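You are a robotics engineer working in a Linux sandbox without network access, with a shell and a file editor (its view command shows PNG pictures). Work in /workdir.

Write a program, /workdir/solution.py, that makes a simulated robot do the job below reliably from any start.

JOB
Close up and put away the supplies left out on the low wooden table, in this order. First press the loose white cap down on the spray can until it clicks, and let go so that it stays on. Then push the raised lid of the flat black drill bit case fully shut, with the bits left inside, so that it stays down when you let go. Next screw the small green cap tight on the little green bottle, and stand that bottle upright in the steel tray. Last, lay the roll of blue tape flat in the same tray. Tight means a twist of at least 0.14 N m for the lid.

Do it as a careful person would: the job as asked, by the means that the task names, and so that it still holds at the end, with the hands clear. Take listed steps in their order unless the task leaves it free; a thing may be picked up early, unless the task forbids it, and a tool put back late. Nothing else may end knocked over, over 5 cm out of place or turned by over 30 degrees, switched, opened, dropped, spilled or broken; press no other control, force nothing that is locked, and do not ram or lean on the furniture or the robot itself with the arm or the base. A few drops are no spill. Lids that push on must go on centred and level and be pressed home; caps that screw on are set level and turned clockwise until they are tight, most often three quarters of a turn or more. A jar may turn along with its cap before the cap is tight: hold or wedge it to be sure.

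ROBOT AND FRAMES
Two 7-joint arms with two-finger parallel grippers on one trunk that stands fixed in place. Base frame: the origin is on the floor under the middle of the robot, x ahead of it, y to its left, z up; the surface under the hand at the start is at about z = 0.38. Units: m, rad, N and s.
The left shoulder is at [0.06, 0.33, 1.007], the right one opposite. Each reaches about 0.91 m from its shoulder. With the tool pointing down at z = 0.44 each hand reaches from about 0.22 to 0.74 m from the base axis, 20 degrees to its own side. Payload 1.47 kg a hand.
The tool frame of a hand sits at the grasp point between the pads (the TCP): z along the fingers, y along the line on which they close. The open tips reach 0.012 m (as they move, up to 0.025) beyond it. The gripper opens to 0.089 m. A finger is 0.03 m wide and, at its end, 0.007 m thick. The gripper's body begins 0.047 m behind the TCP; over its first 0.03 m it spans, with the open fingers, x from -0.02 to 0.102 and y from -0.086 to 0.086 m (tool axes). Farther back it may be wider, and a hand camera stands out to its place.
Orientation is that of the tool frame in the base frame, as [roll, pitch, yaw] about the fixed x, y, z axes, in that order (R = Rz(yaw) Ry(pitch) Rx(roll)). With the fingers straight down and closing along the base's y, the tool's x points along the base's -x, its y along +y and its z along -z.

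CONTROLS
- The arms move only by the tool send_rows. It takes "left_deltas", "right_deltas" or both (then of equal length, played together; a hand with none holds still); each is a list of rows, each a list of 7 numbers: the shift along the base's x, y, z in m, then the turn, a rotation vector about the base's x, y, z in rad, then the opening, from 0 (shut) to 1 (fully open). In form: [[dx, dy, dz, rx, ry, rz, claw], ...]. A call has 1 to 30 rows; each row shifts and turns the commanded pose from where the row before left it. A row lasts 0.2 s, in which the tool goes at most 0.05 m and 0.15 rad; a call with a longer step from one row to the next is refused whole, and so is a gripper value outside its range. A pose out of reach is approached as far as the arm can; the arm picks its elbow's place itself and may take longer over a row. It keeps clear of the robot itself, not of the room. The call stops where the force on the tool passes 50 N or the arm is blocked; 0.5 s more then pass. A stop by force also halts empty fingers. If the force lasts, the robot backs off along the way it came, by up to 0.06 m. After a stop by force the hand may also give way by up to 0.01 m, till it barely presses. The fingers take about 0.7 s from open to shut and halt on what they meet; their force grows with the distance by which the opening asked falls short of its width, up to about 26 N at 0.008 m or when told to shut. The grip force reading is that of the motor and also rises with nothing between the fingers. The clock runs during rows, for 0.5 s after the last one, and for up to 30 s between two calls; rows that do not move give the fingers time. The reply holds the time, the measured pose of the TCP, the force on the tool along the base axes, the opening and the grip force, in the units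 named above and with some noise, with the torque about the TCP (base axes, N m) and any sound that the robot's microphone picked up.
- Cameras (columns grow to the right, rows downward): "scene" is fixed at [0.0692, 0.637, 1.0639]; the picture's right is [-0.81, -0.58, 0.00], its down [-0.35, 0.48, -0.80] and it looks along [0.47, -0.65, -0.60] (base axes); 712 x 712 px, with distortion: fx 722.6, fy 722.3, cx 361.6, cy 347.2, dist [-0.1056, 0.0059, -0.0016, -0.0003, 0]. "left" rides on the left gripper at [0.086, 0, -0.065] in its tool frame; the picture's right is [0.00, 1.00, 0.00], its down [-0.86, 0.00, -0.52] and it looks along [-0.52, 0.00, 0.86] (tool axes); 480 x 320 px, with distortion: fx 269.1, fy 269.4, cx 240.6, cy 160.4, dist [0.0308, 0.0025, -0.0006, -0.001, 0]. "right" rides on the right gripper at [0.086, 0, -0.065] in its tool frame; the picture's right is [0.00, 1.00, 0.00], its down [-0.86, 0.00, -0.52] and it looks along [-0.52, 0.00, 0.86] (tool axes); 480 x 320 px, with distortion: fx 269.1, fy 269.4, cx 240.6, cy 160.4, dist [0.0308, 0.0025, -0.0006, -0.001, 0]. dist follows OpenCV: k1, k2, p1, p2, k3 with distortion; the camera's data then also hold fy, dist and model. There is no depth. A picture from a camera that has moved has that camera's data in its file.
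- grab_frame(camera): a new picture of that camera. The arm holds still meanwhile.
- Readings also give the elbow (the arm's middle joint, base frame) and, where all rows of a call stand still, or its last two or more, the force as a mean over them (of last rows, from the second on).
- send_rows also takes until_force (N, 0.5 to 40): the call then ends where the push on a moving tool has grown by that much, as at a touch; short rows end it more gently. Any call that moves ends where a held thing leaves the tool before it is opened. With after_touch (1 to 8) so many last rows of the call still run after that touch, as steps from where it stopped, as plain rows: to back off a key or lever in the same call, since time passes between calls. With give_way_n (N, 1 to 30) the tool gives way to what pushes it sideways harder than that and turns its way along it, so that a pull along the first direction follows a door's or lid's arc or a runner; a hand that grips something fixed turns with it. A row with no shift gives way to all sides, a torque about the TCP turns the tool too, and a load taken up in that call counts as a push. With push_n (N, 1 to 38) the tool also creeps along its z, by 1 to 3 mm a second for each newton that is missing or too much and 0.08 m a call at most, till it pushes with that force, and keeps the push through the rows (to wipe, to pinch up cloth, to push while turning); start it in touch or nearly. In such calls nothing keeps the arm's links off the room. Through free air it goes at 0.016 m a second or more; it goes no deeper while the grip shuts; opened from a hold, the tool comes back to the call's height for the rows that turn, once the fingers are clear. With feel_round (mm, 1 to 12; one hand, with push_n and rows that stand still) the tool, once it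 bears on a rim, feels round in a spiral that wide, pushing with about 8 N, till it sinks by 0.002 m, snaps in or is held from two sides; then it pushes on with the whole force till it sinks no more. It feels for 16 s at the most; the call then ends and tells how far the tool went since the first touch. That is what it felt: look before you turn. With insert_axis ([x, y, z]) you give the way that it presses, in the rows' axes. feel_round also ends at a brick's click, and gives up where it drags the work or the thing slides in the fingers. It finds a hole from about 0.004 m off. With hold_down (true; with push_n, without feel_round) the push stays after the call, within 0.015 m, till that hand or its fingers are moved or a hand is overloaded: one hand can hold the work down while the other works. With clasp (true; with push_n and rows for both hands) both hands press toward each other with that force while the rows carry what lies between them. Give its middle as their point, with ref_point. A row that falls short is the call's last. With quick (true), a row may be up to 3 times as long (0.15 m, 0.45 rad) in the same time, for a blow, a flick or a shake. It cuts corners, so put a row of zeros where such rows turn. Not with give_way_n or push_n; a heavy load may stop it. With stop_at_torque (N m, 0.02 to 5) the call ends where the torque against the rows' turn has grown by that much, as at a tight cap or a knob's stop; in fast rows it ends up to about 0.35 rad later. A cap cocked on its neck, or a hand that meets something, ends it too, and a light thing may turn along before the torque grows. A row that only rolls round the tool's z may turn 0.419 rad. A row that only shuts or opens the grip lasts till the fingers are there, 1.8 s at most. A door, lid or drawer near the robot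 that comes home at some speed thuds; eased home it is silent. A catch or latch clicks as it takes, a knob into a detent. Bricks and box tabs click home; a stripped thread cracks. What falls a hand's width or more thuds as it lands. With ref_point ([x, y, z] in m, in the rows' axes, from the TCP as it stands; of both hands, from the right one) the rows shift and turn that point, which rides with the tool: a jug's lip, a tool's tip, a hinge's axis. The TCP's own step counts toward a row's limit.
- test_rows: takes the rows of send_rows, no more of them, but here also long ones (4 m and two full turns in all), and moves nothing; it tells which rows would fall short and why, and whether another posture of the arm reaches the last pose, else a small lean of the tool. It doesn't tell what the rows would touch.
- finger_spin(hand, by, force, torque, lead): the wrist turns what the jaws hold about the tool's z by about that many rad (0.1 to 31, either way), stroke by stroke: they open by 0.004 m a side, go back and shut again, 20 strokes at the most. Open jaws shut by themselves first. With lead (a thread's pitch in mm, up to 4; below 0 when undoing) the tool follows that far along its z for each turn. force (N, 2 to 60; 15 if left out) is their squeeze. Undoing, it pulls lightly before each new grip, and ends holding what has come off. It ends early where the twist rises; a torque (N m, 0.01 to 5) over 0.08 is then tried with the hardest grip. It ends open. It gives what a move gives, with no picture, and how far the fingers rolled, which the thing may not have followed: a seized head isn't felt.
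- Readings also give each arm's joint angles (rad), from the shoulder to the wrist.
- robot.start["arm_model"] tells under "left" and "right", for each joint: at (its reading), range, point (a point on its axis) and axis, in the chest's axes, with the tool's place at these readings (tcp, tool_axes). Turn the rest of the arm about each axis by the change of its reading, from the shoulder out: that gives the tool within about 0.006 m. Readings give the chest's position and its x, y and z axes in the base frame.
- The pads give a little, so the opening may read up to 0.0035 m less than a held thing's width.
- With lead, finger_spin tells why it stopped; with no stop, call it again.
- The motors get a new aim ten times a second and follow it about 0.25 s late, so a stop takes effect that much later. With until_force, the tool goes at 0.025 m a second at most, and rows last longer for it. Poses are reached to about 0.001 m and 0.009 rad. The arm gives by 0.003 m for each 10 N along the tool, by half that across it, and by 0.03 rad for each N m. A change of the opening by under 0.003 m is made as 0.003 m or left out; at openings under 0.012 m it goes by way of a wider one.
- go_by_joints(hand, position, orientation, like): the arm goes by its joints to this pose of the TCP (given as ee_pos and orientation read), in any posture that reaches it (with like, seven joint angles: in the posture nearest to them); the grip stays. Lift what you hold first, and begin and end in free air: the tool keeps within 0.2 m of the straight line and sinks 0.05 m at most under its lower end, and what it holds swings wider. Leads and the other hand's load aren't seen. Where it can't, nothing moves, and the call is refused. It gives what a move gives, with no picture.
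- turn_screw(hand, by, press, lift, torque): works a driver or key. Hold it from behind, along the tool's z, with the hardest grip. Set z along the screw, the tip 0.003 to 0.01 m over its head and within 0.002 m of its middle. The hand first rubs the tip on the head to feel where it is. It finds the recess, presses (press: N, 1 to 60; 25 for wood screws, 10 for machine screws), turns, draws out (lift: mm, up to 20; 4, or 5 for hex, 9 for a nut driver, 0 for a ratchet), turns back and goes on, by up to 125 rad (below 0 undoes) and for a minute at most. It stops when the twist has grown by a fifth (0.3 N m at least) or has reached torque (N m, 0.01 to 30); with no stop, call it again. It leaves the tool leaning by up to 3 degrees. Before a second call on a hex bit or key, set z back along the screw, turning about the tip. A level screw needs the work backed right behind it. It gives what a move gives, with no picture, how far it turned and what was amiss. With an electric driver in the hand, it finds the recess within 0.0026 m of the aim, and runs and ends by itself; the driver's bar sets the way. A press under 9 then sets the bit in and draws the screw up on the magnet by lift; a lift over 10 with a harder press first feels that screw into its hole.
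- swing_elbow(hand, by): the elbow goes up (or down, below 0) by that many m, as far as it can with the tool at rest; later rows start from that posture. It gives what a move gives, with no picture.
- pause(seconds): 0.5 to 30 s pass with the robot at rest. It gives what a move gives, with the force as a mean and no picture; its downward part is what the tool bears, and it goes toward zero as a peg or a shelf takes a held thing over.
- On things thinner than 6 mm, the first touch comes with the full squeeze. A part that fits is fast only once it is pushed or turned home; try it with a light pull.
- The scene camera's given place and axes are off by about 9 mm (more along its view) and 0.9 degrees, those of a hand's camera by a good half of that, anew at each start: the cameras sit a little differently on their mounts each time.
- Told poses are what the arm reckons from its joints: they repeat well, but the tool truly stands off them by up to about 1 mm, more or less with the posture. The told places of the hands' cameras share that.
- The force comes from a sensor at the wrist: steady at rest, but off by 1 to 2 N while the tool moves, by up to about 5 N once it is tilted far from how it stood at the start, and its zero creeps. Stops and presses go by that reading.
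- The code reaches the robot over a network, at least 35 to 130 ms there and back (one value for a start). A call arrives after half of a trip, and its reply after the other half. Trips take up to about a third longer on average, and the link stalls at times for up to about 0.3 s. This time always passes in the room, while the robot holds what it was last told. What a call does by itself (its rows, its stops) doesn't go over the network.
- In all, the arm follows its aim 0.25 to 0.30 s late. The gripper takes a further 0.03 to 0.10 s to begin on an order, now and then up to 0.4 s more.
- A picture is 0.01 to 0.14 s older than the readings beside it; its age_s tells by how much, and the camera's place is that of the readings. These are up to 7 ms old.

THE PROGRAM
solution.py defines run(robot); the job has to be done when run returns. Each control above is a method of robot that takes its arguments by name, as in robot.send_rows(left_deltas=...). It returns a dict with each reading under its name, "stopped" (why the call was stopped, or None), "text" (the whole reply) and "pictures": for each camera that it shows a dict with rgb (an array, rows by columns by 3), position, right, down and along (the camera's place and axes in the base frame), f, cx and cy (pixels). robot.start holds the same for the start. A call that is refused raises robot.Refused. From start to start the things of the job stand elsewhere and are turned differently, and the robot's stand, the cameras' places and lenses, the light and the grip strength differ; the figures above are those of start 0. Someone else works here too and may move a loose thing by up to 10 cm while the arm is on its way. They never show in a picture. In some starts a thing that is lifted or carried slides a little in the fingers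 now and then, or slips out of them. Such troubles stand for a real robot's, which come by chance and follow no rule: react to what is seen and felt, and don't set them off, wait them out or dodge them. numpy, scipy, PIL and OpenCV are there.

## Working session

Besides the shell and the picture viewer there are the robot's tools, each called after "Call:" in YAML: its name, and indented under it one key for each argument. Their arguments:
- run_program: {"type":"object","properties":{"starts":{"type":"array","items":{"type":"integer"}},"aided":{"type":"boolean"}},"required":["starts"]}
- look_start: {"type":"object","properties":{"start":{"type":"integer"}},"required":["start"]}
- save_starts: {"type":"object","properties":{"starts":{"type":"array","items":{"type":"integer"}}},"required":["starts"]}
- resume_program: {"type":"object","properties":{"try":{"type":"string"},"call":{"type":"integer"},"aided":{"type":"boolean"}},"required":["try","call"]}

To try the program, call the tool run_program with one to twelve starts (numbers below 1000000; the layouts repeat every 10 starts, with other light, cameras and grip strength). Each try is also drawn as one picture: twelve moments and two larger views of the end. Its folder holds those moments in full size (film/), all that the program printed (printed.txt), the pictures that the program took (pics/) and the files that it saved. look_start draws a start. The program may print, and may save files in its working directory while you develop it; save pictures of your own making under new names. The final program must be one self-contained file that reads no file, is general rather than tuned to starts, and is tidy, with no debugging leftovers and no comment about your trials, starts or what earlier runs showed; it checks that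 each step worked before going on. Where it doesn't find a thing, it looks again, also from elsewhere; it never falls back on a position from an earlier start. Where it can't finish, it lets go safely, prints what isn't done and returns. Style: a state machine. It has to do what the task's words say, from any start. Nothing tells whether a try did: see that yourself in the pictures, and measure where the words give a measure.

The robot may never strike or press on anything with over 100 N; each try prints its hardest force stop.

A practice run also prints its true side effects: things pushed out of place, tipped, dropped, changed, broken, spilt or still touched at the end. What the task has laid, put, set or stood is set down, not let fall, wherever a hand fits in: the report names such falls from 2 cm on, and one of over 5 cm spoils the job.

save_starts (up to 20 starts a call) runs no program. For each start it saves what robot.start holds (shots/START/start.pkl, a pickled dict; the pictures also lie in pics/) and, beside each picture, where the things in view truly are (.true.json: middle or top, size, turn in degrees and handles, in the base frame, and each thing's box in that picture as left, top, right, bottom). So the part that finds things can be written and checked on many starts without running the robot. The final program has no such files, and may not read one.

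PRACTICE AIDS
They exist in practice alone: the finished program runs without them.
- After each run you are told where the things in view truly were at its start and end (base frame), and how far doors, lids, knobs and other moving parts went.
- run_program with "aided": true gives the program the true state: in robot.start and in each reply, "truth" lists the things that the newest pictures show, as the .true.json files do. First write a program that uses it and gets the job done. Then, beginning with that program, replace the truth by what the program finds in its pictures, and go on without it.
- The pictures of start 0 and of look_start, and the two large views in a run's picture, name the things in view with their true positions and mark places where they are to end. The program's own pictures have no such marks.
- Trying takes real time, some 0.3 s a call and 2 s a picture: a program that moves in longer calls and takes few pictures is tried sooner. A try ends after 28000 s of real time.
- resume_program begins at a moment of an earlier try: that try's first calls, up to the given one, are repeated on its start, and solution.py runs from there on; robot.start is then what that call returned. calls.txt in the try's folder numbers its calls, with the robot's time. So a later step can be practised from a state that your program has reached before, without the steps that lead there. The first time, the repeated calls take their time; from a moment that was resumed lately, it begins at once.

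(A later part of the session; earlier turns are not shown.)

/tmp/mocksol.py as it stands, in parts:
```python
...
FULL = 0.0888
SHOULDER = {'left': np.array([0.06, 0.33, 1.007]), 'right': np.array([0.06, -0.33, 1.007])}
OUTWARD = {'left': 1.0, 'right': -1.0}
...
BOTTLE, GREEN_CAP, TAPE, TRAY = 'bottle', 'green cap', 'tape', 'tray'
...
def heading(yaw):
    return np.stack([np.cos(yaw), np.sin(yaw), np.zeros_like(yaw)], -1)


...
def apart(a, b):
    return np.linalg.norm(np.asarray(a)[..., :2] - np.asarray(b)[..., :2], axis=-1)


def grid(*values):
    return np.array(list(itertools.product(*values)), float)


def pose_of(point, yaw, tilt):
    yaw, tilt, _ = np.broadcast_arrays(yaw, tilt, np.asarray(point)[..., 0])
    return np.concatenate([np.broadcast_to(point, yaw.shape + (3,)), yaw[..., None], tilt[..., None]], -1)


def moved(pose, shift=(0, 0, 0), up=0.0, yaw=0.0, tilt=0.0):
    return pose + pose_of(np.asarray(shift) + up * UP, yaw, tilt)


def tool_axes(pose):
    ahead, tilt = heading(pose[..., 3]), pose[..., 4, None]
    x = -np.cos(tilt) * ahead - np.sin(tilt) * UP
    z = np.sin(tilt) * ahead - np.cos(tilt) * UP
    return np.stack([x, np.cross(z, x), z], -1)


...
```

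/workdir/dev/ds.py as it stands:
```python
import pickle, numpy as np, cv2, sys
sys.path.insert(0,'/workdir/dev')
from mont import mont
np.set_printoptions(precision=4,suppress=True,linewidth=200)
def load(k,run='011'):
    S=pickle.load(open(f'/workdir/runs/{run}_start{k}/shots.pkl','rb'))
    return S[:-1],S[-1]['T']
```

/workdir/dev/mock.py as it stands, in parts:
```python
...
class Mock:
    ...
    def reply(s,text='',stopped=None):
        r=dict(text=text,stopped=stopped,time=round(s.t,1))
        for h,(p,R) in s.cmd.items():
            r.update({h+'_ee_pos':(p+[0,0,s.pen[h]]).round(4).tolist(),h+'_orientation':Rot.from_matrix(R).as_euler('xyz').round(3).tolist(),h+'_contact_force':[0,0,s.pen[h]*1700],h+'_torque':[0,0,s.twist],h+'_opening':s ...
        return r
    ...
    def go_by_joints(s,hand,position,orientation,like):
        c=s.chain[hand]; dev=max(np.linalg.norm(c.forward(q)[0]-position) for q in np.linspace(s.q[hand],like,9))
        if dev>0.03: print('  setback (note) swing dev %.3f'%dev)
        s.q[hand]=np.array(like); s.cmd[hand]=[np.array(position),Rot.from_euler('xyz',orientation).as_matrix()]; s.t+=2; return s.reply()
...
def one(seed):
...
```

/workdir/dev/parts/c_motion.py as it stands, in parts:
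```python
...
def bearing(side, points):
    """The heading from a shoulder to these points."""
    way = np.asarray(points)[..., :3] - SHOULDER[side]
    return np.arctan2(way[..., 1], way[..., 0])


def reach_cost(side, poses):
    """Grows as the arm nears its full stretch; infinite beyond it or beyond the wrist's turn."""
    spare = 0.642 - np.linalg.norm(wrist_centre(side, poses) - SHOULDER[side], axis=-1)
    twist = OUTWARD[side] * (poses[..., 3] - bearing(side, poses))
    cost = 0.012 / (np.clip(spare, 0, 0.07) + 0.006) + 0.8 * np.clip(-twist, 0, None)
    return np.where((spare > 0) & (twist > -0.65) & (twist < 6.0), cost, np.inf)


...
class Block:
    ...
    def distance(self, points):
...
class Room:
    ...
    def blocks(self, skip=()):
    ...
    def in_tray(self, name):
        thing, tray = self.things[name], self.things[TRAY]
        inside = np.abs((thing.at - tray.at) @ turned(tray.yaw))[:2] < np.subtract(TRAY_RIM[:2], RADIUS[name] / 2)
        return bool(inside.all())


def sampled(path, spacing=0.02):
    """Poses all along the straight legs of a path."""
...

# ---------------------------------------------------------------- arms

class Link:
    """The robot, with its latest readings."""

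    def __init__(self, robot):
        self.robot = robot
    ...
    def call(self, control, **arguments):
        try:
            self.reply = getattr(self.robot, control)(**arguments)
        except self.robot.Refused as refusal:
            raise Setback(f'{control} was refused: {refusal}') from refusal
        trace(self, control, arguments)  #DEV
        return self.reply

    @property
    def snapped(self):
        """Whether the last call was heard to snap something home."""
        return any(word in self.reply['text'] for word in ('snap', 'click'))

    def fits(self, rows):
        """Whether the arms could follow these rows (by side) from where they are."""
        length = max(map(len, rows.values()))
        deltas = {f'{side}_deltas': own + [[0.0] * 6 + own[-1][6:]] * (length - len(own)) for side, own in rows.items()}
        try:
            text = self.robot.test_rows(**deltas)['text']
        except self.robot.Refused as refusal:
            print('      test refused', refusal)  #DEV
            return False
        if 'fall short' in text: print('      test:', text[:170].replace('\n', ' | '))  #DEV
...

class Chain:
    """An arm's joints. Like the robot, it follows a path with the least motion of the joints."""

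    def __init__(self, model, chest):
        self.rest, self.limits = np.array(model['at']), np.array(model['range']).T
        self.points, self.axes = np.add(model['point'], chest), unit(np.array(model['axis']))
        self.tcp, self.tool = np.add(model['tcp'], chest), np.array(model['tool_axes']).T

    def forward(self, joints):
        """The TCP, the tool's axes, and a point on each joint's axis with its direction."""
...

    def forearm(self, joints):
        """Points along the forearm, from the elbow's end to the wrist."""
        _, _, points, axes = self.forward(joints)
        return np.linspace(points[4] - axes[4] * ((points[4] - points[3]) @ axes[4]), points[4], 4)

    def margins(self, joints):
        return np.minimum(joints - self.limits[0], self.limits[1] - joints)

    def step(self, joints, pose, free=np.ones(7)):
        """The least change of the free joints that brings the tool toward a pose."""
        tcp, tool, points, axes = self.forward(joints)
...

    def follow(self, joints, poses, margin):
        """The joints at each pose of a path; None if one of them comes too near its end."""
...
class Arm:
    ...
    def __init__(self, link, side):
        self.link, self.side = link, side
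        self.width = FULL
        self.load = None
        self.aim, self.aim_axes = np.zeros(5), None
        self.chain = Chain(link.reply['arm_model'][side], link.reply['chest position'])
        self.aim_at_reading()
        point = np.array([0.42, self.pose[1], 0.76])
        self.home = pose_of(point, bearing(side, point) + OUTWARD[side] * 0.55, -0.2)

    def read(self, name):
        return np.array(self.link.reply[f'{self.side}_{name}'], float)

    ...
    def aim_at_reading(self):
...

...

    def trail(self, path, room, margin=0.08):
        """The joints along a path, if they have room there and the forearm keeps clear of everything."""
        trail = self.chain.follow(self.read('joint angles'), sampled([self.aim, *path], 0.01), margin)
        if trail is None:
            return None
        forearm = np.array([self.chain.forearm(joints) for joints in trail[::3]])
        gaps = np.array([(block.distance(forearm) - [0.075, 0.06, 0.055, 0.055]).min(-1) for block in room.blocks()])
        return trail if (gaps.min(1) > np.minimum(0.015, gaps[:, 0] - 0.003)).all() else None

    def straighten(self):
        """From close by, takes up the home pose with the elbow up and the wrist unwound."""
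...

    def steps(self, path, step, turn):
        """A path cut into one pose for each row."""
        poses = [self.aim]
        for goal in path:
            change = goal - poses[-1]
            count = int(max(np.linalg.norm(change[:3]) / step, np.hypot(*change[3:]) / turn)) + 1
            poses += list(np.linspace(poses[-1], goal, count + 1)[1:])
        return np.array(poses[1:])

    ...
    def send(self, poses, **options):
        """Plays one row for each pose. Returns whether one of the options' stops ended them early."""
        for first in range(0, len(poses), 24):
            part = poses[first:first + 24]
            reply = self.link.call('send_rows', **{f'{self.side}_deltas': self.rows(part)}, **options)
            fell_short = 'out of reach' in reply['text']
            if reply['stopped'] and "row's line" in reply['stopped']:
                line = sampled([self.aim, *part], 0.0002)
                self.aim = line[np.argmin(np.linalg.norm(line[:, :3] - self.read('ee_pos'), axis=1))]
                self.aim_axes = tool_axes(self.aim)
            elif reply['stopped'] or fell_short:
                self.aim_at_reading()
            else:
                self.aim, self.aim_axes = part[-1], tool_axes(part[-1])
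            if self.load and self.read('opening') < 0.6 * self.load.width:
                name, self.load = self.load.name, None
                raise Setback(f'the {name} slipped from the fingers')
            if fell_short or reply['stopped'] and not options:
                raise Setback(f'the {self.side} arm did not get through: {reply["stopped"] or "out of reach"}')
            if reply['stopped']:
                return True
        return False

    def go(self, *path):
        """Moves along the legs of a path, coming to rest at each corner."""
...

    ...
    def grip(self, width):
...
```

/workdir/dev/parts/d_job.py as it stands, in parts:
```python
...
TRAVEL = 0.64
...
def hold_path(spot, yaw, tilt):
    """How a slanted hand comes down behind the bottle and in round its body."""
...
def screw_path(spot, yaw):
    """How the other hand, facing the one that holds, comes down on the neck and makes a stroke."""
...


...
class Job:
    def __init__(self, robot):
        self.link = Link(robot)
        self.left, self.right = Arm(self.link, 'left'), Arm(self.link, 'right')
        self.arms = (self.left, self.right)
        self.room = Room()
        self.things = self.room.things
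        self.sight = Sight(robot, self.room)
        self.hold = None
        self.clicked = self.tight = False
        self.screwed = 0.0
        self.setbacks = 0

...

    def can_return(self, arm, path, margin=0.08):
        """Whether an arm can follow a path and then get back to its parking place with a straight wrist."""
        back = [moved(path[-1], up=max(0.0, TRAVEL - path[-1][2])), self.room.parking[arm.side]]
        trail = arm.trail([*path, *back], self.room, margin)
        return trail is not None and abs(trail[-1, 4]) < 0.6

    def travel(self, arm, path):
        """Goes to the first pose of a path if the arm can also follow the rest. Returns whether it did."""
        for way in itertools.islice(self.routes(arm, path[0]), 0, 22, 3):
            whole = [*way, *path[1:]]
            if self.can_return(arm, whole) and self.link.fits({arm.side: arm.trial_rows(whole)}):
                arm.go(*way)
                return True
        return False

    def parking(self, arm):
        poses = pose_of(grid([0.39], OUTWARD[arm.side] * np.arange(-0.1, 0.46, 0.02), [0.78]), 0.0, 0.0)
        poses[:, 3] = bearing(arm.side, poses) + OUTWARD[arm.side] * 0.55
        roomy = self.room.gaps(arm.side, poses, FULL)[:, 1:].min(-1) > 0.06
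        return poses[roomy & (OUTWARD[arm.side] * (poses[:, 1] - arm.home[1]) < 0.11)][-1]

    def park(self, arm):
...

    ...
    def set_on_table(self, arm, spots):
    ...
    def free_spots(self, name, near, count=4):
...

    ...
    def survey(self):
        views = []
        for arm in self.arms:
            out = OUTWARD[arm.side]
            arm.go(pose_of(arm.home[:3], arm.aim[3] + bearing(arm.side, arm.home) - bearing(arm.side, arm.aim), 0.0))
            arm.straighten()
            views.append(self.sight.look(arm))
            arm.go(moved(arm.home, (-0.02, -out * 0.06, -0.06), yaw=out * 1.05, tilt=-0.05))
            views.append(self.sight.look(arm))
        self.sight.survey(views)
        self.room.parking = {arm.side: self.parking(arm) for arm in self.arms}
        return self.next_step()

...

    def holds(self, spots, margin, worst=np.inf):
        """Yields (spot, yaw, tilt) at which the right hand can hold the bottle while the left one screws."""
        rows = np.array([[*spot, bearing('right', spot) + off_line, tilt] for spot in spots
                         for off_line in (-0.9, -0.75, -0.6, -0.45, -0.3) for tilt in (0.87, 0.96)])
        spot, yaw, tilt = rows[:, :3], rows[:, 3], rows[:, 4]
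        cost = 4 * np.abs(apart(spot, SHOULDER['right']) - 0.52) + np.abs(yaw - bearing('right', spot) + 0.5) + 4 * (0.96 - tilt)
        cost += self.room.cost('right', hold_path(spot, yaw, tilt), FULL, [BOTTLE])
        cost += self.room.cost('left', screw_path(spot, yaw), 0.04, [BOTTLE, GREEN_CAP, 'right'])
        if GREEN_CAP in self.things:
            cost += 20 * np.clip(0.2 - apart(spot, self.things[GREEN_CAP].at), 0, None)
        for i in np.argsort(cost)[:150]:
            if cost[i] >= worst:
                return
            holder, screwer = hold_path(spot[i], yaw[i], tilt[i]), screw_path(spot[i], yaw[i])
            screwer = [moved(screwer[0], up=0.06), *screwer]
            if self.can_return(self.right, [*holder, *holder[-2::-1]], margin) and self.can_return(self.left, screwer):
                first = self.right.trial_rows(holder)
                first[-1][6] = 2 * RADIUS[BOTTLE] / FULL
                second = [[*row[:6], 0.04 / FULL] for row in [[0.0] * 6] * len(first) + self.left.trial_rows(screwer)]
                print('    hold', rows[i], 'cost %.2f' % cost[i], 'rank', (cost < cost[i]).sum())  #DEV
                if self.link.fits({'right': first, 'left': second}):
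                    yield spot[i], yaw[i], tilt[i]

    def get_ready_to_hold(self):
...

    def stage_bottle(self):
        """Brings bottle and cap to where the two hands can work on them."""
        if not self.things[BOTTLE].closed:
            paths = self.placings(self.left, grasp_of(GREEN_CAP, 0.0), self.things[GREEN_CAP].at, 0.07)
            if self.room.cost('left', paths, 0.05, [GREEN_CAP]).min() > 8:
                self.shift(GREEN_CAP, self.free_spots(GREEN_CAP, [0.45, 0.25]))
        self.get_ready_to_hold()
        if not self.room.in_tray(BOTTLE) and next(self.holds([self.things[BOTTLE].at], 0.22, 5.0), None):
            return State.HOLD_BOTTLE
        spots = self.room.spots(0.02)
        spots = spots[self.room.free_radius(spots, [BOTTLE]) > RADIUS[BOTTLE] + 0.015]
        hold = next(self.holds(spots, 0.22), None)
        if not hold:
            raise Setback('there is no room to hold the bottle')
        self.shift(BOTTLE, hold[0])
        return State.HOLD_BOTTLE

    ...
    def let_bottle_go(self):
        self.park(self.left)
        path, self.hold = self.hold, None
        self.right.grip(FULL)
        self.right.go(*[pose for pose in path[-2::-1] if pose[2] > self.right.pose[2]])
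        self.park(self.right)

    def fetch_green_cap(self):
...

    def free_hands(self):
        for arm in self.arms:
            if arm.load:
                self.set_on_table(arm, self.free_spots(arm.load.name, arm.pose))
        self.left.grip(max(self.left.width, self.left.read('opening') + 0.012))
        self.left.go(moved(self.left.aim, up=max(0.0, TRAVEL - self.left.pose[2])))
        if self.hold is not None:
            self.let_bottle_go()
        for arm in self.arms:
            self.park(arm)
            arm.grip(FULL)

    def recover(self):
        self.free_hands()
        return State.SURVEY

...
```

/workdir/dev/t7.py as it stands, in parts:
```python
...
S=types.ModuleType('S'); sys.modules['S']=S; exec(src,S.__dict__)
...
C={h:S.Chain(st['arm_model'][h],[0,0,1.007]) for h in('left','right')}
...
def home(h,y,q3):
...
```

Call:
resume_program:
  try: "018_start27"
  call: 108
  aided: true

```text
start 27: the program ran to its end; ended at 169 s after 9 calls; force stops 0; side effects: green bottle is still touched; green bottle/cap is still touched; picture: runs/019_start27/film.png
truly, at the start (base frame, m): spray can middle [0.46, -0.164, 0.469], turned -158.0 degrees; drill bit case lid middle [0.545, 0.11, 0.428], turned to 100.0 degrees (shut 0.0, open 120.0); empty oil bottle middle [0.726, 0.166, 0.444], turned -2.0 degrees; bolt dish top [0.374, 0.085, 0.384], turned 81.0 degrees; insulating tape middle [0.43, 0.22, 0.389], turned -90.0 degrees; drill bit middle [0.496, 0.12, 0.387], turned -90.0 degrees; job sheet middle [0.556, 0.235, 0.381], its own corners [[0.511, 0.314, 0.38], [0.466, 0.219, 0.381], [0.601, 0.157, 0.38], [0.645, 0.252, 0.38]], 100% lying open; drill bit middle [0.51, 0.115, 0.387], turned -90.0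 degrees; box bolt middle [0.335, 0.101, 0.39], turned 46.0 degrees; drill bit case middle [0.51, 0.11, 0.39], turned -90.0 degrees; lid middle [0.57, 0.35, 0.388], turned -90.0 degrees; drill bit middle [0.524, 0.11, 0.387], turned -90.0 degrees; parts tray middle [0.374, 0.085, 0.392], turned 81.0 degrees; box bolt middle [0.327, 0.051, 0.39], turned 46.0 degrees; lid middle [0.28, -0.07, 0.406], turned -90.0 degrees
truly, at the end (base frame, m): spray can middle [0.459, -0.165, 0.469], turned -158.0 degrees; drill bit case lid middle [0.511, 0.109, 0.403], turned to -0.0 degrees (shut 0.0, open 120.0); empty oil bottle middle [0.46, -0.002, 0.444], turned -1.0 degrees; bolt dish top [0.374, 0.085, 0.384], turned 81.0 degrees; insulating tape middle [0.43, 0.22, 0.389], turned -90.0 degrees; lid middle [0.46, -0.002, 0.506], turned -63.0 degrees; parts tray middle [0.374, 0.085, 0.392], turned 81.0 degrees; drill bit case middle [0.512, 0.109, 0.39], turned -90.0 degrees; box bolt middle [0.327, 0.051, 0.39], turned 46.0 degrees; drill bit middle [0.526, 0.11, 0.387], turned -90.0 degrees; drill bit middle [0.512, 0.115, 0.387], turned -90.0 degrees; drill bit middle [0.498, 0.12, 0.387], turned -90.0 degrees; lid middle [0.459, -0.165, 0.553], turned 4.0 degrees; box bolt middle [0.335, 0.101, 0.39], turned 46.0 degrees; job sheet middle [0.556, 0.235, 0.381], its own corners [[0.511, 0.314, 0.38], [0.466, 0.219, 0.381], [0.601, 0.157, 0.38], [0.645, 0.252, 0.38]], 100% lying open
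truly, parts that move: drill bit case lid turns from 0 (shut) to 120 (open) degrees: 100 at the start, -0 to 100 on the way, -0 at the end
7, 0.726, 0.272] | right_elbow: [0.1671, -0.053, 0.9851]
## x- left_ee_pos: [0.4593, -0.003, 0.537] | left_contact_force: [-0.1, 0.0, -0.3] | left_joint angles: [0.838, 1.098, -0.108, 1.792, 0.374, 0.269, 1.065] | left_elbow: [0.255, 0.1218, 1.0939] | right_joint angles: [1.255, 1.477, -0.307, 1.688, -2.337, 0.726, 0.272] | right_elbow: [0.1671, -0.053, 0.9851]
## feel left_ee_pos: [0.4597, -0.0026, 0.537] | left_contact_force: [-0.1, 0.1, -0.1] | left_mean force: [-0.1, 0.01, -0.08] | left_joint angles: [0.836, 1.098, -0.108, 1.792, 0.374, 0.269, 1.065] | left_elbow: [0.255, 0.123, 1.0939] | right_mean force: [0.35, -0.71, 0.52] | right_joint angles: [1.255, 1.477, -0.307, 1.688, -2.337, 0.726, 0.272] | right_elbow: [0.1671, -0.053, 0.9851] | stops so far: 1 | stopped in row 2 (left hand): the arm was blocked (arm near the other arm); the commanded pose is now the measured one
## up left_ee_pos: [0.4594, -0.0026, 0.5668] | left_contact_force: [0.0, 0.1, -0.3] | left_joint angles: [0.852, 1.009, -0.126, 1.852, 0.37, 0.3, 1.068] | left_elbow: [0.2468, 0.127, 1.1189] | right_joint angles: [1.255, 1.477, -0.307, 1.688, -2.337, 0.726, 0.272] | right_elbow: [0.1671, -0.053, 0.9851] | stops so far: 1
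## swing left_ee_pos: [0.4593, -0.0023, 0.5668] | left_contact_force: [0.3, 0.1, -0.2] | left_joint angles: [0.169, 1.124, 0.487, 1.784, -1.033, 0.515, 2.004] | left_elbow: [0.336, 0.2579, 1.092] | right_joint angles: [1.255, 1.477, -0.307, 1.688, -2.337, 0.726, 0.272] | right_elbow: [0.1671, -0.053, 0.9851] | stops so far: 1
## down left_ee_pos: [0.4594, -0.0024, 0.5272] | left_contact_force: [-0.2, 0.2, 0.1] | left_joint angles: [0.218, 1.225, 0.433, 1.698, -1.051, 0.471, 2.011] | left_elbow: [0.3401, 0.245, 1.0611] | right_joint angles: [1.253, 1.477, -0.307, 1.688, -2.339, 0.726, 0.272] | right_elbow: [0.1671, -0.053, 0.9851] | stops so far: 1 | stopped in row 8 (left hand): the force on the tool changed by as much as was asked; the commanded pose now lies on the row's line, as far along as the tool got
## feel left_ee_pos: [0.4598, -0.0029, 0.5271] | left_contact_force: [-2.0, 1.3, 6.0] | left_mean force: [-0.95, 0.69, 7.72] | left_joint angles: [0.248, 1.213, 0.401, 1.7, -1.005, 0.45, 1.983] | left_elbow: [0.338, 0.2391, 1.064] | right_mean force: [0.97, -1.5, 0.94] | right_joint angles: [1.251, 1.477, -0.307, 1.688, -2.346, 0.724, 0.278] | right_elbow: [0.1681, -0.0541, 0.9851] | the left tool went since the first touch: [0.0, -0.0001, 0.0] | stops so far: 1
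```

```bash
cd /workdir/dev; cat > t8.py <<'E'
from t7 import *
def parts(h,q):
    x,R,P,A=C[h].forward(q); e=P[4]-A[4]*((P[4]-P[3])@A[4])
    return np.concatenate([np.linspace(P[0],P[2],4),[P[3]],np.linspace(e,P[4],6),[x-0.247*R[:,2],x-.16*R[:,2]]])
RAD=np.array([.06,.06,.06,.08,.11,.09,.07,.06,.05,.05,.05,.05,.045])
def gap(ql,qr):
    a,b=parts('left',ql),parts('right',qr); return (np.linalg.norm(a[:,None]-b,axis=-1)-RAD[:,None]-RAD).min()
n=S.heading(np.array(-.579))
for spot in ([.46,-.13,.38],[.46,0,.38],[.44,.09,.38],[.52,-.05,.38]):
    spot=np.array(spot)
    for off in (-.9,-.7,-.5):
        yaw=S.bearing('right',spot)+off; hp=S.hold_path(spot,yaw,np.array(.92)); sp=S.screw_path(spot,yaw); row=[]
        for q3 in (.5,1.0,1.3,1.5):
            pose,j=home('right',-.22,q3)
            tr=C['right'].follow(j,S.sampled([pose,*hp],.01),0.0)
            if tr is None: row.append('fail'); continue
            gs=[]
            for ql3 in (.5,1.0,1.3):
                pl,jl=home('left',.3,ql3); cap=S.pose_of(np.array([.56,spot[1]+.25,.41]),yaw+np.pi,0.)
                path=[pl,S.moved(cap,up=.23),cap,S.moved(cap,up=.17),S.moved(sp[0],up=.0),*sp,S.moved(sp[-1],up=.12)]
                ps=S.sampled(path,.01); tl=C['left'].follow(jl,ps,0)
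                if tl is None: gs.append('  fail   '); continue
                gs.append('%.2f/%.2f'%(gap(tl[-14],tr[-1]),min(gap(q,tr[-1]) for q in tl[len(tl)//2:])))
            row.append('m%.2f w%.2f '%(min(C['right'].margins(q).min() for q in tr),max((parts('right',q)@n+RAD)[:8].max() for q in tr[::5]))+' '.join(gs))
        print(spot[:2],off,' | '.join(row))
E
python3 t8.py
```

```text
[ 0.46 -0.13] -0.9 m0.44 w0.48 -0.09/-0.11 -0.06/-0.08 -0.00/-0.02 | m0.64 w0.53 -0.06/-0.08 -0.04/-0.07 0.01/-0.01 | m0.58 w0.61 -0.03/-0.04 -0.01/-0.04 0.01/-0.04 | m0.40 w0.68 0.00/-0.00 0.01/0.01 0.01/0.01
[ 0.46 -0.13] -0.7 m0.44 w0.48 -0.10/-0.12 -0.07/-0.09 -0.01/-0.03 | m0.63 w0.53 -0.04/-0.07 -0.02/-0.05 0.01/-0.01 | m0.58 w0.61 -0.01/-0.03 0.01/-0.03 0.02/-0.03 | m0.32 w0.68 0.04/0.03 0.04/0.03 0.04/0.03
[ 0.46 -0.13] -0.5 m0.44 w0.48 -0.10/-0.12 -0.08/-0.10 -0.02/-0.04 | m0.52 w0.53 -0.03/-0.04 -0.01/-0.03 0.03/-0.02 | m0.31 w0.61 0.02/0.00 0.03/0.00 0.03/0.00 | m0.07 w0.68 0.07/0.06 0.07/0.07 0.07/0.07
[0.46 0.  ] -0.9 m0.44 w0.48 -0.02/-0.05 0.01/-0.01 0.07/0.06 | m0.61 w0.53 -0.04/-0.07 -0.00/-0.03 0.06/0.05 | m0.53 w0.61 0.00/-0.01 0.03/0.01 0.04/0.02 | m0.35 w0.68 0.03/0.02 0.05/0.03 0.05/0.05
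[0.46 0.  ] -0.7 m0.44 w0.48 -0.03/-0.06 -0.00/-0.03 0.07/0.04 | m0.64 w0.53 -0.03/-0.06 0.00/-0.03 0.06/0.04 | m0.54 w0.61 0.02/0.01 0.04/0.03 0.05/0.03 | m0.34 w0.68 0.05/0.04 0.07/0.06 0.07/0.07
[0.46 0.  ] -0.5 m0.44 w0.48 -0.05/-0.08 -0.02/-0.05 0.04/0.02 | m0.52 w0.53 -0.01/-0.02 0.02/-0.00 0.05/0.03 | m0.33 w0.61 0.04/0.03 0.06/0.05 0.06/0.06 | m0.11 w0.68 0.08/0.07 0.09/0.08 0.09/0.09
[0.44 0.09] -0.9 m0.44 w0.48 0.03/0.01 0.05/0.04 0.07/0.07 | m0.55 w0.53 0.01/-0.02 0.04/0.01 0.07/0.07 | m0.47 w0.61 0.02/0.00 0.04/0.02 0.07/0.06 | m0.31 w0.68 0.04/0.03 0.06/0.04 0.07/0.07
[0.44 0.09] -0.7 m0.44 w0.48 0.02/-0.00 0.05/0.03 0.07/0.07 | m0.58 w0.53 0.00/-0.03 0.03/0.01 0.07/0.07 | m0.50 w0.61 0.03/0.02 0.06/0.04 0.07/0.07 | m0.32 w0.68 0.06/0.04 0.08/0.06 0.09/0.08
[0.44 0.09] -0.5 m0.44 w0.48 -0.00/-0.03 0.02/0.00 0.07/0.05 | m0.54 w0.53 0.01/-0.01 0.04/0.02 0.07/0.07 | m0.35 w0.61 0.05/0.04 0.08/0.05 0.08/0.08 | m0.14 w0.68 0.09/0.07 0.09/0.09 0.09/0.09
[ 0.52 -0.05] -0.9 m0.44 w0.48 -0.04/-0.06 -0.01/-0.03 0.05/0.04 | m0.59 w0.53 -0.03/-0.05 0.01/-0.02 0.05/0.04 | m0.52 w0.61 0.01/-0.00 0.03/0.01 0.05/0.04 | m0.34 w0.68 0.03/0.02 0.05/0.04 0.06/0.06
[ 0.52 -0.05] -0.7 m0.44 w0.48 -0.04/-0.07 -0.01/-0.03 0.05/0.03 | m0.62 w0.53 -0.02/-0.04 0.02/-0.01 0.05/0.05 | m0.54 w0.61 0.02/0.01 0.04/0.03 0.06/0.05 | m0.35 w0.68 0.05/0.04 0.07/0.06 0.08/0.08
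[ 0.52 -0.05] -0.5 fail | m0.56 w0.53 0.01/-0.01 0.04/0.02 0.06/0.05 | m0.36 w0.61 0.04/0.04 0.06/0.05 0.07/0.07 | m0.13 w0.68 0.08/0.07 0.09/0.09 0.09/0.09
```

```bash
cd /workdir/dev; python3 - <<'E'
import re
p='parts/c_motion.py'; s=open(p).read()
s=s.replace('''    def forearm(self, joints):
        """Points along the forearm, from the elbow's end to the wrist."""
        _, _, points, axes = self.forward(joints)
        return np.linspace(points[4] - axes[4] * ((points[4] - points[3]) @ axes[4]), points[4], 4)
''','''    def links(self, joints):
        """Middles of the spheres (LINK_RADII) that make up the arm from the elbow to the wrist."""
        _, _, points, axes = self.forward(joints)
        below_elbow = points[4] - axes[4] * ((points[4] - points[3]) @ axes[4])
        return np.concatenate([points[2:4], np.linspace(below_elbow, points[4], 5)])

    def posture(self, side, pose, spread):
        """The joints at a raised pose with the wrist unwound and the elbow swung out by `spread`."""
        out, ahead = OUTWARD[side], bearing(side, pose)
        joints = np.array([-out * ahead - 0.3, 0.3, 0.5, 2.4, -0.1, 0.7, out * (pose[3] - ahead) - 3.0])
        for joints[2] in np.repeat(np.linspace(0.5, spread, 6), 6):
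            joints += np.clip(self.step(joints, pose, np.arange(7) != 2), -0.3, 0.3)
        return joints
''')
s=s.replace('''class Chain:''','''def link_gap(own, others):
    """The gap between two arms' links, counting the room that the robot wants round an elbow."""
    radii = LINK_RADII + [0.02, 0.04, 0.02, 0.0, 0.0, 0.0, 0.0]
    return (np.linalg.norm(own[..., None, :] - others, axis=-1) - radii[:, None] - radii).min((-1, -2))


class Chain:''')
s=s.replace('''# ---------------------------------------------------------------- arms
''','''# ---------------------------------------------------------------- arms

LINK_RADII = np.array([0.06, 0.07, 0.07, 0.065, 0.055, 0.052, 0.052])
ELBOW_UP, ELBOW_OUT = 0.5, 1.25

''')
a=s.index('    def trail(self, path, room, margin=0.08):'); b=s.index('    def steps(self, path, step, turn):')
s=s[:a]+'''    def trail(self, joints, path, room, margin=0.08):
        """The joints and links along a path, if the joints have room and the links keep clear of everything."""
        trail = self.chain.follow(joints, sampled(path, 0.01), margin)
        if trail is None:
            return None, None
        links = np.array([self.chain.links(joints) for joints in trail[::3]])
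        gaps = np.array([(block.distance(links) - LINK_RADII).min(-1) for block in room.blocks()])
        return (trail, links) if (gaps.min(1) > np.minimum(0.015, gaps[:, 0] - 0.003)).all() else (None, None)

    def take_up(self, pose, spread):
        """From close by, takes up a raised pose with the wrist unwound and the elbow as asked."""
        goal = self.chain.posture(self.side, pose, spread)
        if np.abs(goal - self.joints).max() > 0.2:
            print('    take up', self.joints, goal)  #DEV
            self.link.call('go_by_joints', hand=self.side, position=pose[:3].tolist(), like=goal.tolist(),
                           orientation=Rotation.from_matrix(tool_axes(pose)).as_euler('xyz').tolist())
            self.aim = pose
            self.aim_at_reading()
        self.go(pose)

'''+s[b:]
s=s.replace('''    @property
    def pose(self):
        axes = self.axes''','''    @property
    def joints(self):
        return self.read('joint angles')

    @property
    def pose(self):
        axes = self.axes''')
s=s.replace('''        point = np.array([0.42, self.pose[1], 0.76])
        self.home = pose_of(point, bearing(side, point) + OUTWARD[side] * 0.55, -0.2)
''','''        self.home = raised(side, 0.42, self.pose[1], -0.2)
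        self.parking = self.home
''')
s=s.replace('''def reach_cost(side, poses):''','''def raised(side, x, y, tilt=0.0):
    """Poses high over the table, with the hand's camera turned toward the robot's middle."""
    point = np.stack(np.broadcast_arrays(x, y, 0.76 if tilt else 0.78), -1)
    return pose_of(point, bearing(side, point) + OUTWARD[side] * 0.55, tilt)


def reach_cost(side, poses):''')
s=s.replace('''            if fell_short or reply['stopped'] and not options:''','''            if fell_short or reply['stopped'] and (not options or 'blocked' in reply['stopped']):''')
s=s.replace("        self.parking = self.home\n","")
open(p,'w').write(s)

p='parts/d_job.py'; s=open(p).read()
s=s.replace('''        self.things = self.room.things
''','''        self.room.parking = {arm.side: arm.home for arm in self.arms}
        self.things = self.room.things
''')
a=s.index('    def can_return('); b=s.index('    def travel(self')
s=s[:a]+'''    def can_return(self, arm, path):
        """Whether an arm can follow a path, clear of the other arm, and get back to its parking place unwound."""
        back = [moved(path[-1], up=max(0.0, TRAVEL - path[-1][2])), self.room.parking[arm.side]]
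        trail, links = arm.trail(arm.joints, [arm.aim, *path, *back], self.room)
        if trail is None or abs(trail[-1, 4]) > max(0.6, abs(trail[0, 4]) + 0.2, 1.5 * (trail[0, 2] > 0.9)):
            return False
        other = self.other(arm)
        gaps = link_gap(links, other.chain.links(other.joints))
        return gaps.min() > min(-0.02, gaps[0] - 0.005)

'''+s[b:]
s=s.replace('''        poses = pose_of(grid([0.39], OUTWARD[arm.side] * np.arange(-0.1, 0.46, 0.02), [0.78]), 0.0, 0.0)
        poses[:, 3] = bearing(arm.side, poses) + OUTWARD[arm.side] * 0.55
''','''        poses = raised(arm.side, 0.39, OUTWARD[arm.side] * np.arange(-0.1, 0.46, 0.02))
''')
s=s.replace("            arm.straighten()\n","            arm.take_up(arm.home, ELBOW_UP)\n")
a=s.index('    def holds(self'); b=s.index('    def stage_bottle')
s=s[:a]+'''    def ready_pose(self, arm):
        """Where a hand waits, elbow out, before the two hands work on the bottle."""
        return arm.home if arm is self.left else raised(arm.side, 0.42, max(arm.home[1], -0.14), -0.2)

    def holds(self, spots, margin, worst=np.inf):
        """Yields (spot, yaw, tilt) at which the right hand can hold the bottle while the left one screws."""
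        rows = np.array([[*spot, bearing('right', spot) + off_line, tilt] for spot in spots
                         for off_line in (-0.9, -0.75, -0.6, -0.45) for tilt in (0.87, 0.96)])
        spot, yaw, tilt = rows[:, :3], rows[:, 3], rows[:, 4]
        cost = 4 * np.abs(apart(spot, SHOULDER['right']) - 0.54) + np.abs(yaw - bearing('right', spot) + 0.6) + 4 * (0.96 - tilt)
        cost += self.room.cost('right', hold_path(spot, yaw, tilt), FULL, [BOTTLE, 'left'])
        cost += self.room.cost('left', screw_path(spot, yaw), 0.04, [BOTTLE, GREEN_CAP, 'right'])
        if GREEN_CAP in self.things:
            cost += 20 * np.clip(0.2 - apart(spot, self.things[GREEN_CAP].at), 0, None)

        def links(arm, path, margin):
            start = self.ready_pose(arm)
            return arm.trail(arm.chain.posture(arm.side, start, ELBOW_OUT), [start, *path], self.room, margin)[1]

        for i in np.argsort(cost)[:150]:
            if cost[i] >= worst:
                return
            strokes = screw_path(spot[i], yaw[i])
            holder = links(self.right, hold_path(spot[i], yaw[i], tilt[i]), margin)
            screwer = links(self.left, [moved(strokes[0], up=0.06), *strokes], 0.08)
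            if holder is not None and screwer is not None:
                print('    hold', rows[i], 'cost %.2f' % cost[i], 'gap %.3f' % link_gap(screwer, holder[-1]).min(), 'rank', (cost < cost[i]).sum())  #DEV
                if link_gap(screwer, holder[-1]).min() > margin / 10 - 0.015:
                    yield spot[i], yaw[i], tilt[i]

    def set_elbows(self, spread):
        for arm in self.arms:
            self.park(arm)
        for arm in self.arms:
            arm.go(self.ready_pose(arm))
            arm.take_up(self.ready_pose(arm), spread)

'''+s[b:]
s=s.replace('''        self.get_ready_to_hold()
        if not self.room.in_tray(BOTTLE)''','''        if not self.room.in_tray(BOTTLE)''')
s=s.replace("        self.get_ready_to_hold()\n","        self.set_elbows(ELBOW_OUT)\n")
s=s.replace('''        self.right.go(*[pose for pose in path[-2::-1] if pose[2] > self.right.pose[2]])
        self.park(self.right)
''','''        self.right.go(*[pose for pose in path[-2::-1] if pose[2] > self.right.pose[2]])
        self.set_elbows(ELBOW_UP)
''')
a=s.index('    def free_hands'); b=s.index('    def recover')
s=s[:a]+'''    def free_hands(self):
        for arm in self.arms:
            if not arm.load and not (arm is self.right and self.hold is not None):
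                arm.grip(max(arm.width, arm.read('opening') + 0.012))
        if self.hold is not None:
            self.let_bottle_go()
        for arm in self.arms:
            if arm.load:
                self.set_on_table(arm, self.free_spots(arm.load.name, arm.pose))
        for arm in self.arms:
            self.park(arm)
            arm.grip(FULL)

'''+s[b:]
open(p,'w').write(s)
E
grep -n "straighten\|forearm" parts/*.py; OMP_NUM_THREADS=1 timeout 550 python3 mock.py 0 20
```

```text
0 DONE t=211 calls=138 cpu=8 0.87 0.67 0.57 1.17r0 0.76 0.78 1.17r0 0.54 0.00 10.82 10.91 7.64 7.34 setback (note) swing dev 0.051 | setback (note) swing dev 0.073
1 DONE t=216 calls=143 cpu=9 1.09 0.71 0.55 2.40r0 2.29 1.19 2.40r0 0.59 0.00 10.97 10.71 8.03 7.89 setback (note) swing dev 0.058 | setback (note) swing dev 0.076 | setback (note) swing dev 0.033
2 DONE t=207 calls=142 cpu=7 0.47 0.16 0.63 1.40r0 0.83 0.63 1.40r0 0.69 0.00 10.79 10.58 7.60 7.40 setback (note) swing dev 0.055 | setback (note) swing dev 0.074 | setback (note) swing dev 0.030
3 DONE t=223 calls=146 cpu=10 0.87 0.31 0.36 1.04r0 1.26 0.90 1.04r0 0.64 0.00 11.48 11.43 13.56 13.17 setback (note) swing dev 0.064 | setback (note) swing dev 0.109 | setback (note) swing dev 0.036
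4 DONE t=207 calls=144 cpu=8 1.58 1.10 0.64 3.27r0 2.14 1.85 3.27r0 0.62 0.00 11.34 11.12 8.57 7.88 setback (note) swing dev 0.054 | setback (note) swing dev 0.077 | setback (note) swing dev 0.035
5 DONE t=213 calls=141 cpu=9 0.99 0.58 1.87 3.04r0 1.47 1.63 3.04r0 0.59 0.00 11.02 10.82 8.44 7.81 setback (note) swing dev 0.045 | setback (note) swing dev 0.079 | setback (note) swing dev 0.038
6 FAIL t=175 calls=112 cpu=8 1.18 0.33 0.67 1.92r0 1.26 0.92 1.92r0 1.92r0 1.92r0 1.92r0 1.92r0 1.92r0 1.92r0 setback (note) swing dev 0.061 | setback (note) swing dev 0.091 | setback: the bottle cannot be held where it stands | setback (note) swing dev 0.032 | setback (note) swing dev 0.046 | setback (note) 
7 DONE t=215 calls=145 cpu=8 0.85 0.51 0.40 1.72r0 1.91 1.25 1.72r0 0.60 0.00 10.78 10.55 8.17 7.55 setback (note) swing dev 0.058 | setback (note) swing dev 0.073 | setback (note) swing dev 0.040
8 FAIL t=177 calls=100 cpu=8 0.97 0.78 1.28 1.97r0 2.79 2.05 1.97r0 1.97r0 1.97r0 1.97r0 1.97r0 1.97r0 1.97r0 setback (note) swing dev 0.056 | setback (note) swing dev 0.082 | setback: the bottle cannot be held where it stands | setback (note) swing dev 0.053 | setback (note) swing dev 0.045 | setback (note) 
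9 DONE t=215 calls=138 cpu=8 1.08 0.78 0.54 2.40r0 0.70 0.45 2.40r0 0.60 0.00 10.98 11.00 7.55 7.47 setback (note) swing dev 0.054 | setback (note) swing dev 0.074 | setback (note) swing dev 0.030
10 DONE t=212 calls=139 cpu=8 1.12 0.74 0.57 1.16r0 0.78 0.82 1.16r0 0.55 0.00 10.82 10.91 7.64 7.34 setback (note) swing dev 0.051 | setback (note) swing dev 0.051
11 FAIL t=176 calls=107 cpu=7 0.99 0.31 0.55 2.49r0 2.29 1.19 2.49r0 2.49r0 2.49r0 2.49r0 2.49r0 2.49r0 2.49r0 setback (note) swing dev 0.057 | setback (note) swing dev 0.101 | setback: the bottle cannot be held where it stands | setback (note) swing dev 0.035 | setback (note) swing dev 0.048 | setback (note) 
12 DONE t=206 calls=142 cpu=7 0.47 0.16 0.67 1.40r0 0.77 0.63 1.40r0 0.69 0.00 10.79 10.58 7.60 7.40 setback (note) swing dev 0.054 | setback (note) swing dev 0.074 | setback (note) swing dev 0.030
13 DONE t=219 calls=144 cpu=6 0.76 0.31 0.36 0.70r0 1.31 0.96 0.70r0 0.60 0.00 14.82 14.65 12.10 11.63 setback (note) swing dev 0.068 | setback (note) swing dev 0.105 | setback (note) swing dev 0.035
14 DONE t=207 calls=144 cpu=8 0.93 0.38 0.85 3.04r0 2.36 2.07 3.04r0 0.63 0.00 11.35 11.13 8.58 7.89 setback (note) swing dev 0.054 | setback (note) swing dev 0.091 | setback (note) swing dev 0.036
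15 DONE t=210 calls=140 cpu=8 1.01 0.58 1.87 1.96r0 2.24 1.89 1.96r0 0.56 0.00 11.06 10.86 8.02 7.82 setback (note) swing dev 0.046 | setback (note) swing dev 0.079 | setback (note) swing dev 0.038
16 FAIL t=175 calls=112 cpu=7 1.18 0.33 0.67 2.01r0 1.26 0.92 2.01r0 2.01r0 2.01r0 2.01r0 2.01r0 2.01r0 2.01r0 setback (note) swing dev 0.061 | setback (note) swing dev 0.091 | setback: the bottle cannot be held where it stands | setback (note) swing dev 0.032 | setback (note) swing dev 0.046 | setback (note) 
17 DONE t=216 calls=146 cpu=7 0.85 0.51 0.40 1.72r0 1.91 1.25 1.72r0 0.60 0.00 10.78 10.55 7.51 7.65 setback (note) swing dev 0.058 | setback (note) swing dev 0.073 | setback (note) swing dev 0.040
18 DONE t=201 calls=138 cpu=6 1.54 0.67 1.28 1.64r0 2.75 2.01 1.64r0 0.94 0.00 11.18 11.00 7.91 7.75 setback (note) swing dev 0.056 | setback (note) swing dev 0.094 | setback (note) swing dev 0.043
19 DONE t=215 calls=138 cpu=7 1.08 0.78 0.54 2.40r0 0.70 0.45 2.40r0 0.80 0.00 10.98 11.00 7.55 7.47 setback (note) swing dev 0.054 | setback (note) swing dev 0.074 | setback (note) swing dev 0.030
```

```bash
cd /workdir/dev; python3 - <<'E'
p='parts/c_motion.py'; s=open(p).read()
a=s.index('    def take_up('); b=s.index('    def steps(self, path, step, turn):')
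s=s[:a]+'''    def take_up(self, pose, spread):
        """From close by, takes up a raised pose with the wrist unwound and the elbow as asked."""
        goal = self.chain.posture(self.side, pose, spread)
        change = np.abs(goal - self.joints)
        stages = np.linspace(self.joints, goal, 3 if change[1] > 0.3 else 2)[1:] if change.max() > 0.2 else []
        for joints in stages:
            for _ in range(3):
                joints = joints + self.chain.step(joints, pose)
            print('    take up', self.joints, joints)  #DEV
            self.link.call('go_by_joints', hand=self.side, position=pose[:3].tolist(), like=joints.tolist(),
                           orientation=Rotation.from_matrix(tool_axes(pose)).as_euler('xyz').tolist())
            self.aim = pose
            self.aim_at_reading()
        self.go(pose)

'''+s[b:]
open(p,'w').write(s)
E
grep -n -A12 "^hold bottle" /tmp/mock6.txt | head -24 | cut -c1-200
cat > t9.py <<'E'
import sys; sys.argv=['x']
import mock, numpy as np
S=mock.S
old=S.Job.can_return
def cr(self,arm,path):
    r=old(self,arm,path)
    if not r and len(path)>7:
        back=[S.moved(path[-1], up=max(0.0, S.TRAVEL - path[-1][2])), self.room.parking[arm.side]]
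        tr=arm.chain.follow(arm.joints,S.sampled([arm.aim,*path,*back],.01),-1)
        t2,links=arm.trail(arm.joints,[arm.aim,*path,*back],self.room)
        o=self.other(arm)
        print('CR',None if tr is None else (arm.chain.margins(tr).min(0),tr[-1]),t2 is None,None if t2 is None else S.link_gap(links,o.chain.links(o.joints)).min(),file=sys.stderr)
        if tr is not None and t2 is None:
            L=np.array([arm.chain.links(j) for j in tr]); print([round((b.distance(L)-S.LINK_RADII).min(),3) for b in self.room.blocks()],file=sys.stderr)
    return r
S.Job.can_return=cr
print(mock.one(6))
E
python3 mock.py 0 0; python3 t9.py 2>&1 | head -8
```

```text
72:hold bottle
73-    l 73.9 [0.4565, 0.11, 0.64] yaw 0.00 tilt 0.30 F [0, 0, 0] Tz 0 o 0.0888 q [0.9, 0.7, -0.4, 2.4, -0.6, -0.2, -1.9] 
74-    l 75.8 [0.39, 0.34, 0.78] yaw 0.58 tilt 0.00 F [0, 0, 0] Tz 0 o 0.0888 q [-0.1, -0.1, 0.1, 2.8, 0.0, 0.4, -2.6] 
75-    l 76.9 [0.42, 0.2437, 0.76] yaw 0.31 tilt 0.20 F [0, 0, 0] Tz 0 o 0.0888 q [0.0, 0.2, 0.2, 2.5, 0.1, 0.7, -2.7] 
76-    take up [ 0.009  0.208  0.182  2.456  0.097  0.659 -2.719] [-1.1046  0.6905  1.25    2.4047 -0.7744  0.8699 -2.0784]
77-  setback (note) swing dev 0.061
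78-    l 78.9 [0.42, 0.2437, 0.76] yaw 0.31 tilt 0.20 F [0, 0, 0] Tz 0 o 0.0888 q [-1.1, 0.7, 1.2, 2.4, -0.8, 0.9, -2.1] 
79-    l 79.6 [0.42, 0.2437, 0.76] yaw 0.31 tilt 0.20 F [0, 0, 0] Tz 0 o 0.0888 q [-1.1, 0.7, 1.2, 2.4, -0.8, 0.9, -2.1] 
80-    r 80.9 [0.42, -0.14, 0.7599] yaw -0.06 tilt 0.20 F [0, 0, 0] Tz 0 o 0.0888 q [0.5, 0.3, -0.0, 2.3, 0.2, 0.7, -2.8] 
81-    take up [ 0.479  0.295 -0.031  2.317  0.163  0.712 -2.761] [-0.7834  0.8627  1.25    2.2535 -0.8887  1.0054 -2.0085]
82-  setback (note) swing dev 0.091
83-    r 82.9 [0.42, -0.14, 0.76] yaw -0.06 tilt 0.20 F [0, 0, 0] Tz 0 o 0.0888 q [-0.8, 0.9, 1.2, 2.3, -0.9, 1.0, -2.0] 
84-    hold [ 0.46   0.11   0.38  -0.067  0.96 ] cost 1.92 gap 0.076 rank 0
--
108:hold bottle
109-    l 102.8 [0.39, 0.34, 0.78] yaw 0.58 tilt 0.00 F [0, 0, 0] Tz 0 o 0.0888 q [-0.4, -0.1, 0.3, 2.8, 0.0, 0.4, -2.6] 
110-    r 104.9 [0.39, -0.26, 0.78] yaw -0.34 tilt 0.00 F [0, 0, 0] Tz 0 o 0.0888 q [-0.2, -0.0, 0.4, 2.7, 0.0, 0.4, -2.6] 
111-    l 106.0 [0.42, 0.2437, 0.76] yaw 0.31 tilt 0.20 F [0, 0, 0] Tz 0 o 0.0888 q [-0.2, 0.2, 0.4, 2.5, 0.0, 0.7, -2.6] 
112-    take up [-0.243  0.224  0.426  2.457  0.005  0.656 -2.65 ] [-1.1046  0.6905  1.25    2.4047 -0.7744  0.8699 -2.0784]
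113-  setback (note) swing dev 0.046
114-    l 108.0 [0.42, 0.2437, 0.76] yaw 0.31 tilt 0.20 F [0, 0, 0] Tz 0 o 0.0888 q [-1.1, 0.7, 1.2, 2.4, -0.8, 0.9, -2.1] 
115-    l 108.7 [0.42, 0.2437, 0.76] yaw 0.31 tilt 0.20 F [0, 0, 0] Tz 0 o 0.0888 q [-1.1, 0.7, 1.2, 2.4, -0.8, 0.9, -2.1] 
116-    r 110.0 [0.42, -0.14, 0.76] yaw -0.06 tilt 0.20 F [0, 0, 0] Tz 0 o 0.0888 q [-0.0, 0.3, 0.4, 2.3, -0.1, 0.7, -2.6] 
117-    take up [-0.011  0.327  0.45   2.319 -0.071  0.705 -2.589] [-0.7834  0.8627  1.25    2.2535 -0.8887  1.0054 -2.0085]
6 FAIL t=197 calls=112 cpu=7 1.18 0.33 0.67 1.92r0 1.26 0.92 1.92r0 1.92r0 1.92r0 1.92r0 1.92r0 1.92r0 1.92r0 setback (note) swing dev 0.031 | setback: the bottle cannot be held where it stands | setback (note) swing dev 0.032 | setback: the bottle cannot be held where it stands | setback (note) swing dev 0.0
```

```bash
cd /workdir/dev; python3 - <<'E'
p='parts/d_job.py'; s=open(p).read()
s=s.replace('''        return arm.home if arm is self.left else raised(arm.side, 0.42, max(arm.home[1], -0.14), -0.2)
''','''        y = self.room.parking[arm.side][1]
        return raised(arm.side, 0.42, y if arm is self.left else max(y, -0.14), -0.2)
''')
s=s.replace("FULL, [BOTTLE, 'left'])","FULL, [BOTTLE])")
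open(p,'w').write(s)
E
sed -i 's/if dev>0.03:/if dev>0.05:/' mock.py; OMP_NUM_THREADS=1 timeout 570 python3 mock.py 0 50 | cut -c1-200 | awk '{ if ($2!="DONE" || $0 ~ /setback/) print; else n++ } END {print n, "clean"}'; grep -h " hold \[" /tmp/mock?.txt | cut -c1-100
```

```text
8 FAIL t=413 calls=212 cpu=7 0.97 0.78 1.28 2.50r0 2.79 2.05 2.50r0 0.92 0.00 0.24 3.27r0 3.27r0 0.72 0.00 0.24 3.27r0 3.27r0 0.72 0.00 0.24 3.27r0 3.27r0 0.72 0.00 0.24 setback: no clear way to the b
18 FAIL t=240 calls=146 cpu=6 1.54 0.67 1.28 1.83r0 2.20 1.46 1.83r0 0.92 0.00 0.23 2.79r0 2.79r0 0.72 0.00 setback: no clear way to the bottle | setback: the left hand finds no way back | setback: th
28 FAIL t=415 calls=211 cpu=7 1.17 0.69 0.76 3.14r0 1.23 0.81 3.14r0 0.93 0.00 0.28 4.58r0 4.58r0 0.77 0.00 0.28 4.58r0 4.58r0 0.77 0.00 0.28 4.58r0 4.58r0 0.77 0.00 0.28 setback: no clear way to the 
29 DONE t=224 calls=141 cpu=6 0.92 0.46 0.59 1.39r0 1.22 0.72 1.39r0 0.56 0.00 10.84 10.90 8.53 7.51 setback (note) swing dev 0.050
38 FAIL t=412 calls=212 cpu=7 0.97 0.78 1.42 2.50r0 2.59 1.95 2.50r0 0.92 0.00 0.24 3.27r0 3.27r0 0.72 0.00 0.24 3.27r0 3.27r0 0.72 0.00 0.24 3.27r0 3.27r0 0.72 0.00 0.24 setback: no clear way to the 
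43 DONE t=227 calls=144 cpu=7 0.87 0.52 0.38 2.64r0 1.40 1.66 2.64r0 0.55 0.00 11.62 11.43 8.52 8.55 setback (note) swing dev 0.051
48 FAIL t=242 calls=146 cpu=5 1.21 0.33 0.66 2.06r0 1.94 1.66 2.06r0 0.92 0.00 0.22 3.01r0 3.01r0 0.70 0.00 setback: no clear way to the bottle | setback: the left hand finds no way back | setback: th
43 clean
    hold [ 0.46   -0.136   0.38   -0.1484  0.96  ] cost 1.17 gap 0.013 rank 0
    hold [ 0.46   -0.136   0.38   -0.1484  0.96  ] cost 1.17 gap 0.013 rank 0
    hold [ 0.58    0.017   0.38   -0.0116  0.87  ] cost 2.40 gap 0.074 rank 0
    hold [ 0.58    0.017   0.38   -0.0116  0.87  ] cost 2.40 gap 0.074 rank 0
    hold [ 0.47   -0.12    0.38   -0.1266  0.96  ] cost 1.40 gap 0.022 rank 0
    hold [ 0.47   -0.12    0.38   -0.1266  0.96  ] cost 1.40 gap 0.022 rank 0
    hold [0.44   0.049  0.38   0.1841 0.87  ] cost 1.47 gap 0.068 rank 0
    hold [0.44   0.049  0.38   0.1841 0.87  ] cost 1.47 gap 0.068 rank 0
    hold [0.44   0.085  0.38   0.3794 0.87  ] cost 3.27 gap 0.094 rank 0
    hold [0.44   0.085  0.38   0.3794 0.87  ] cost 3.27 gap 0.094 rank 0
    hold [ 0.44   -0.06    0.38    0.1678  0.87  ] cost 3.04 gap 0.070 rank 0
    hold [ 0.44   -0.06    0.38    0.1678  0.87  ] cost 3.04 gap 0.070 rank 0
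    hold [0.44   0.11   0.38   0.1084 0.87  ] cost 2.61 gap 0.068 rank 0
    hold [0.44   0.11   0.38   0.1084 0.87  ] cost 2.61 gap 0.068 rank 0
    hold [ 0.46   -0.004   0.38    0.2338  0.96  ] cost 1.72 gap 0.081 rank 0
    hold [ 0.46   -0.004   0.38    0.2338  0.96  ] cost 1.72 gap 0.081 rank 0
    hold [ 0.44   -0.13    0.38   -0.1155  0.87  ] cost 2.50 gap 0.028 rank 0
    hold [ 0.44   -0.13    0.38   -0.1155  0.87  ] cost 2.50 gap 0.028 rank 0
    hold [ 0.44   -0.13    0.38   -0.1155  0.87  ] cost 3.27 gap 0.028 rank 0
    hold [ 0.44   -0.13    0.38   -0.1155  0.87  ] cost 3.27 gap 0.028 rank 0
    hold [ 0.44   -0.13    0.38   -0.1155  0.87  ] cost 3.27 gap 0.028 rank 0
    hold [ 0.44   -0.13    0.38   -0.1155  0.87  ] cost 3.27 gap 0.028 rank 0
    hold [ 0.44   -0.13    0.38   -0.1155  0.87  ] cost 3.27 gap 0.028 rank 0
    hold [ 0.44   -0.13    0.38   -0.1155  0.87  ] cost 3.27 gap 0.028 rank 0
    hold [ 0.44   -0.121   0.38    0.0528  0.87  ] cost 2.40 gap 0.048 rank 0
    hold [ 0.44   -0.121   0.38    0.0528  0.87  ] cost 2.40 gap 0.048 rank 0
```

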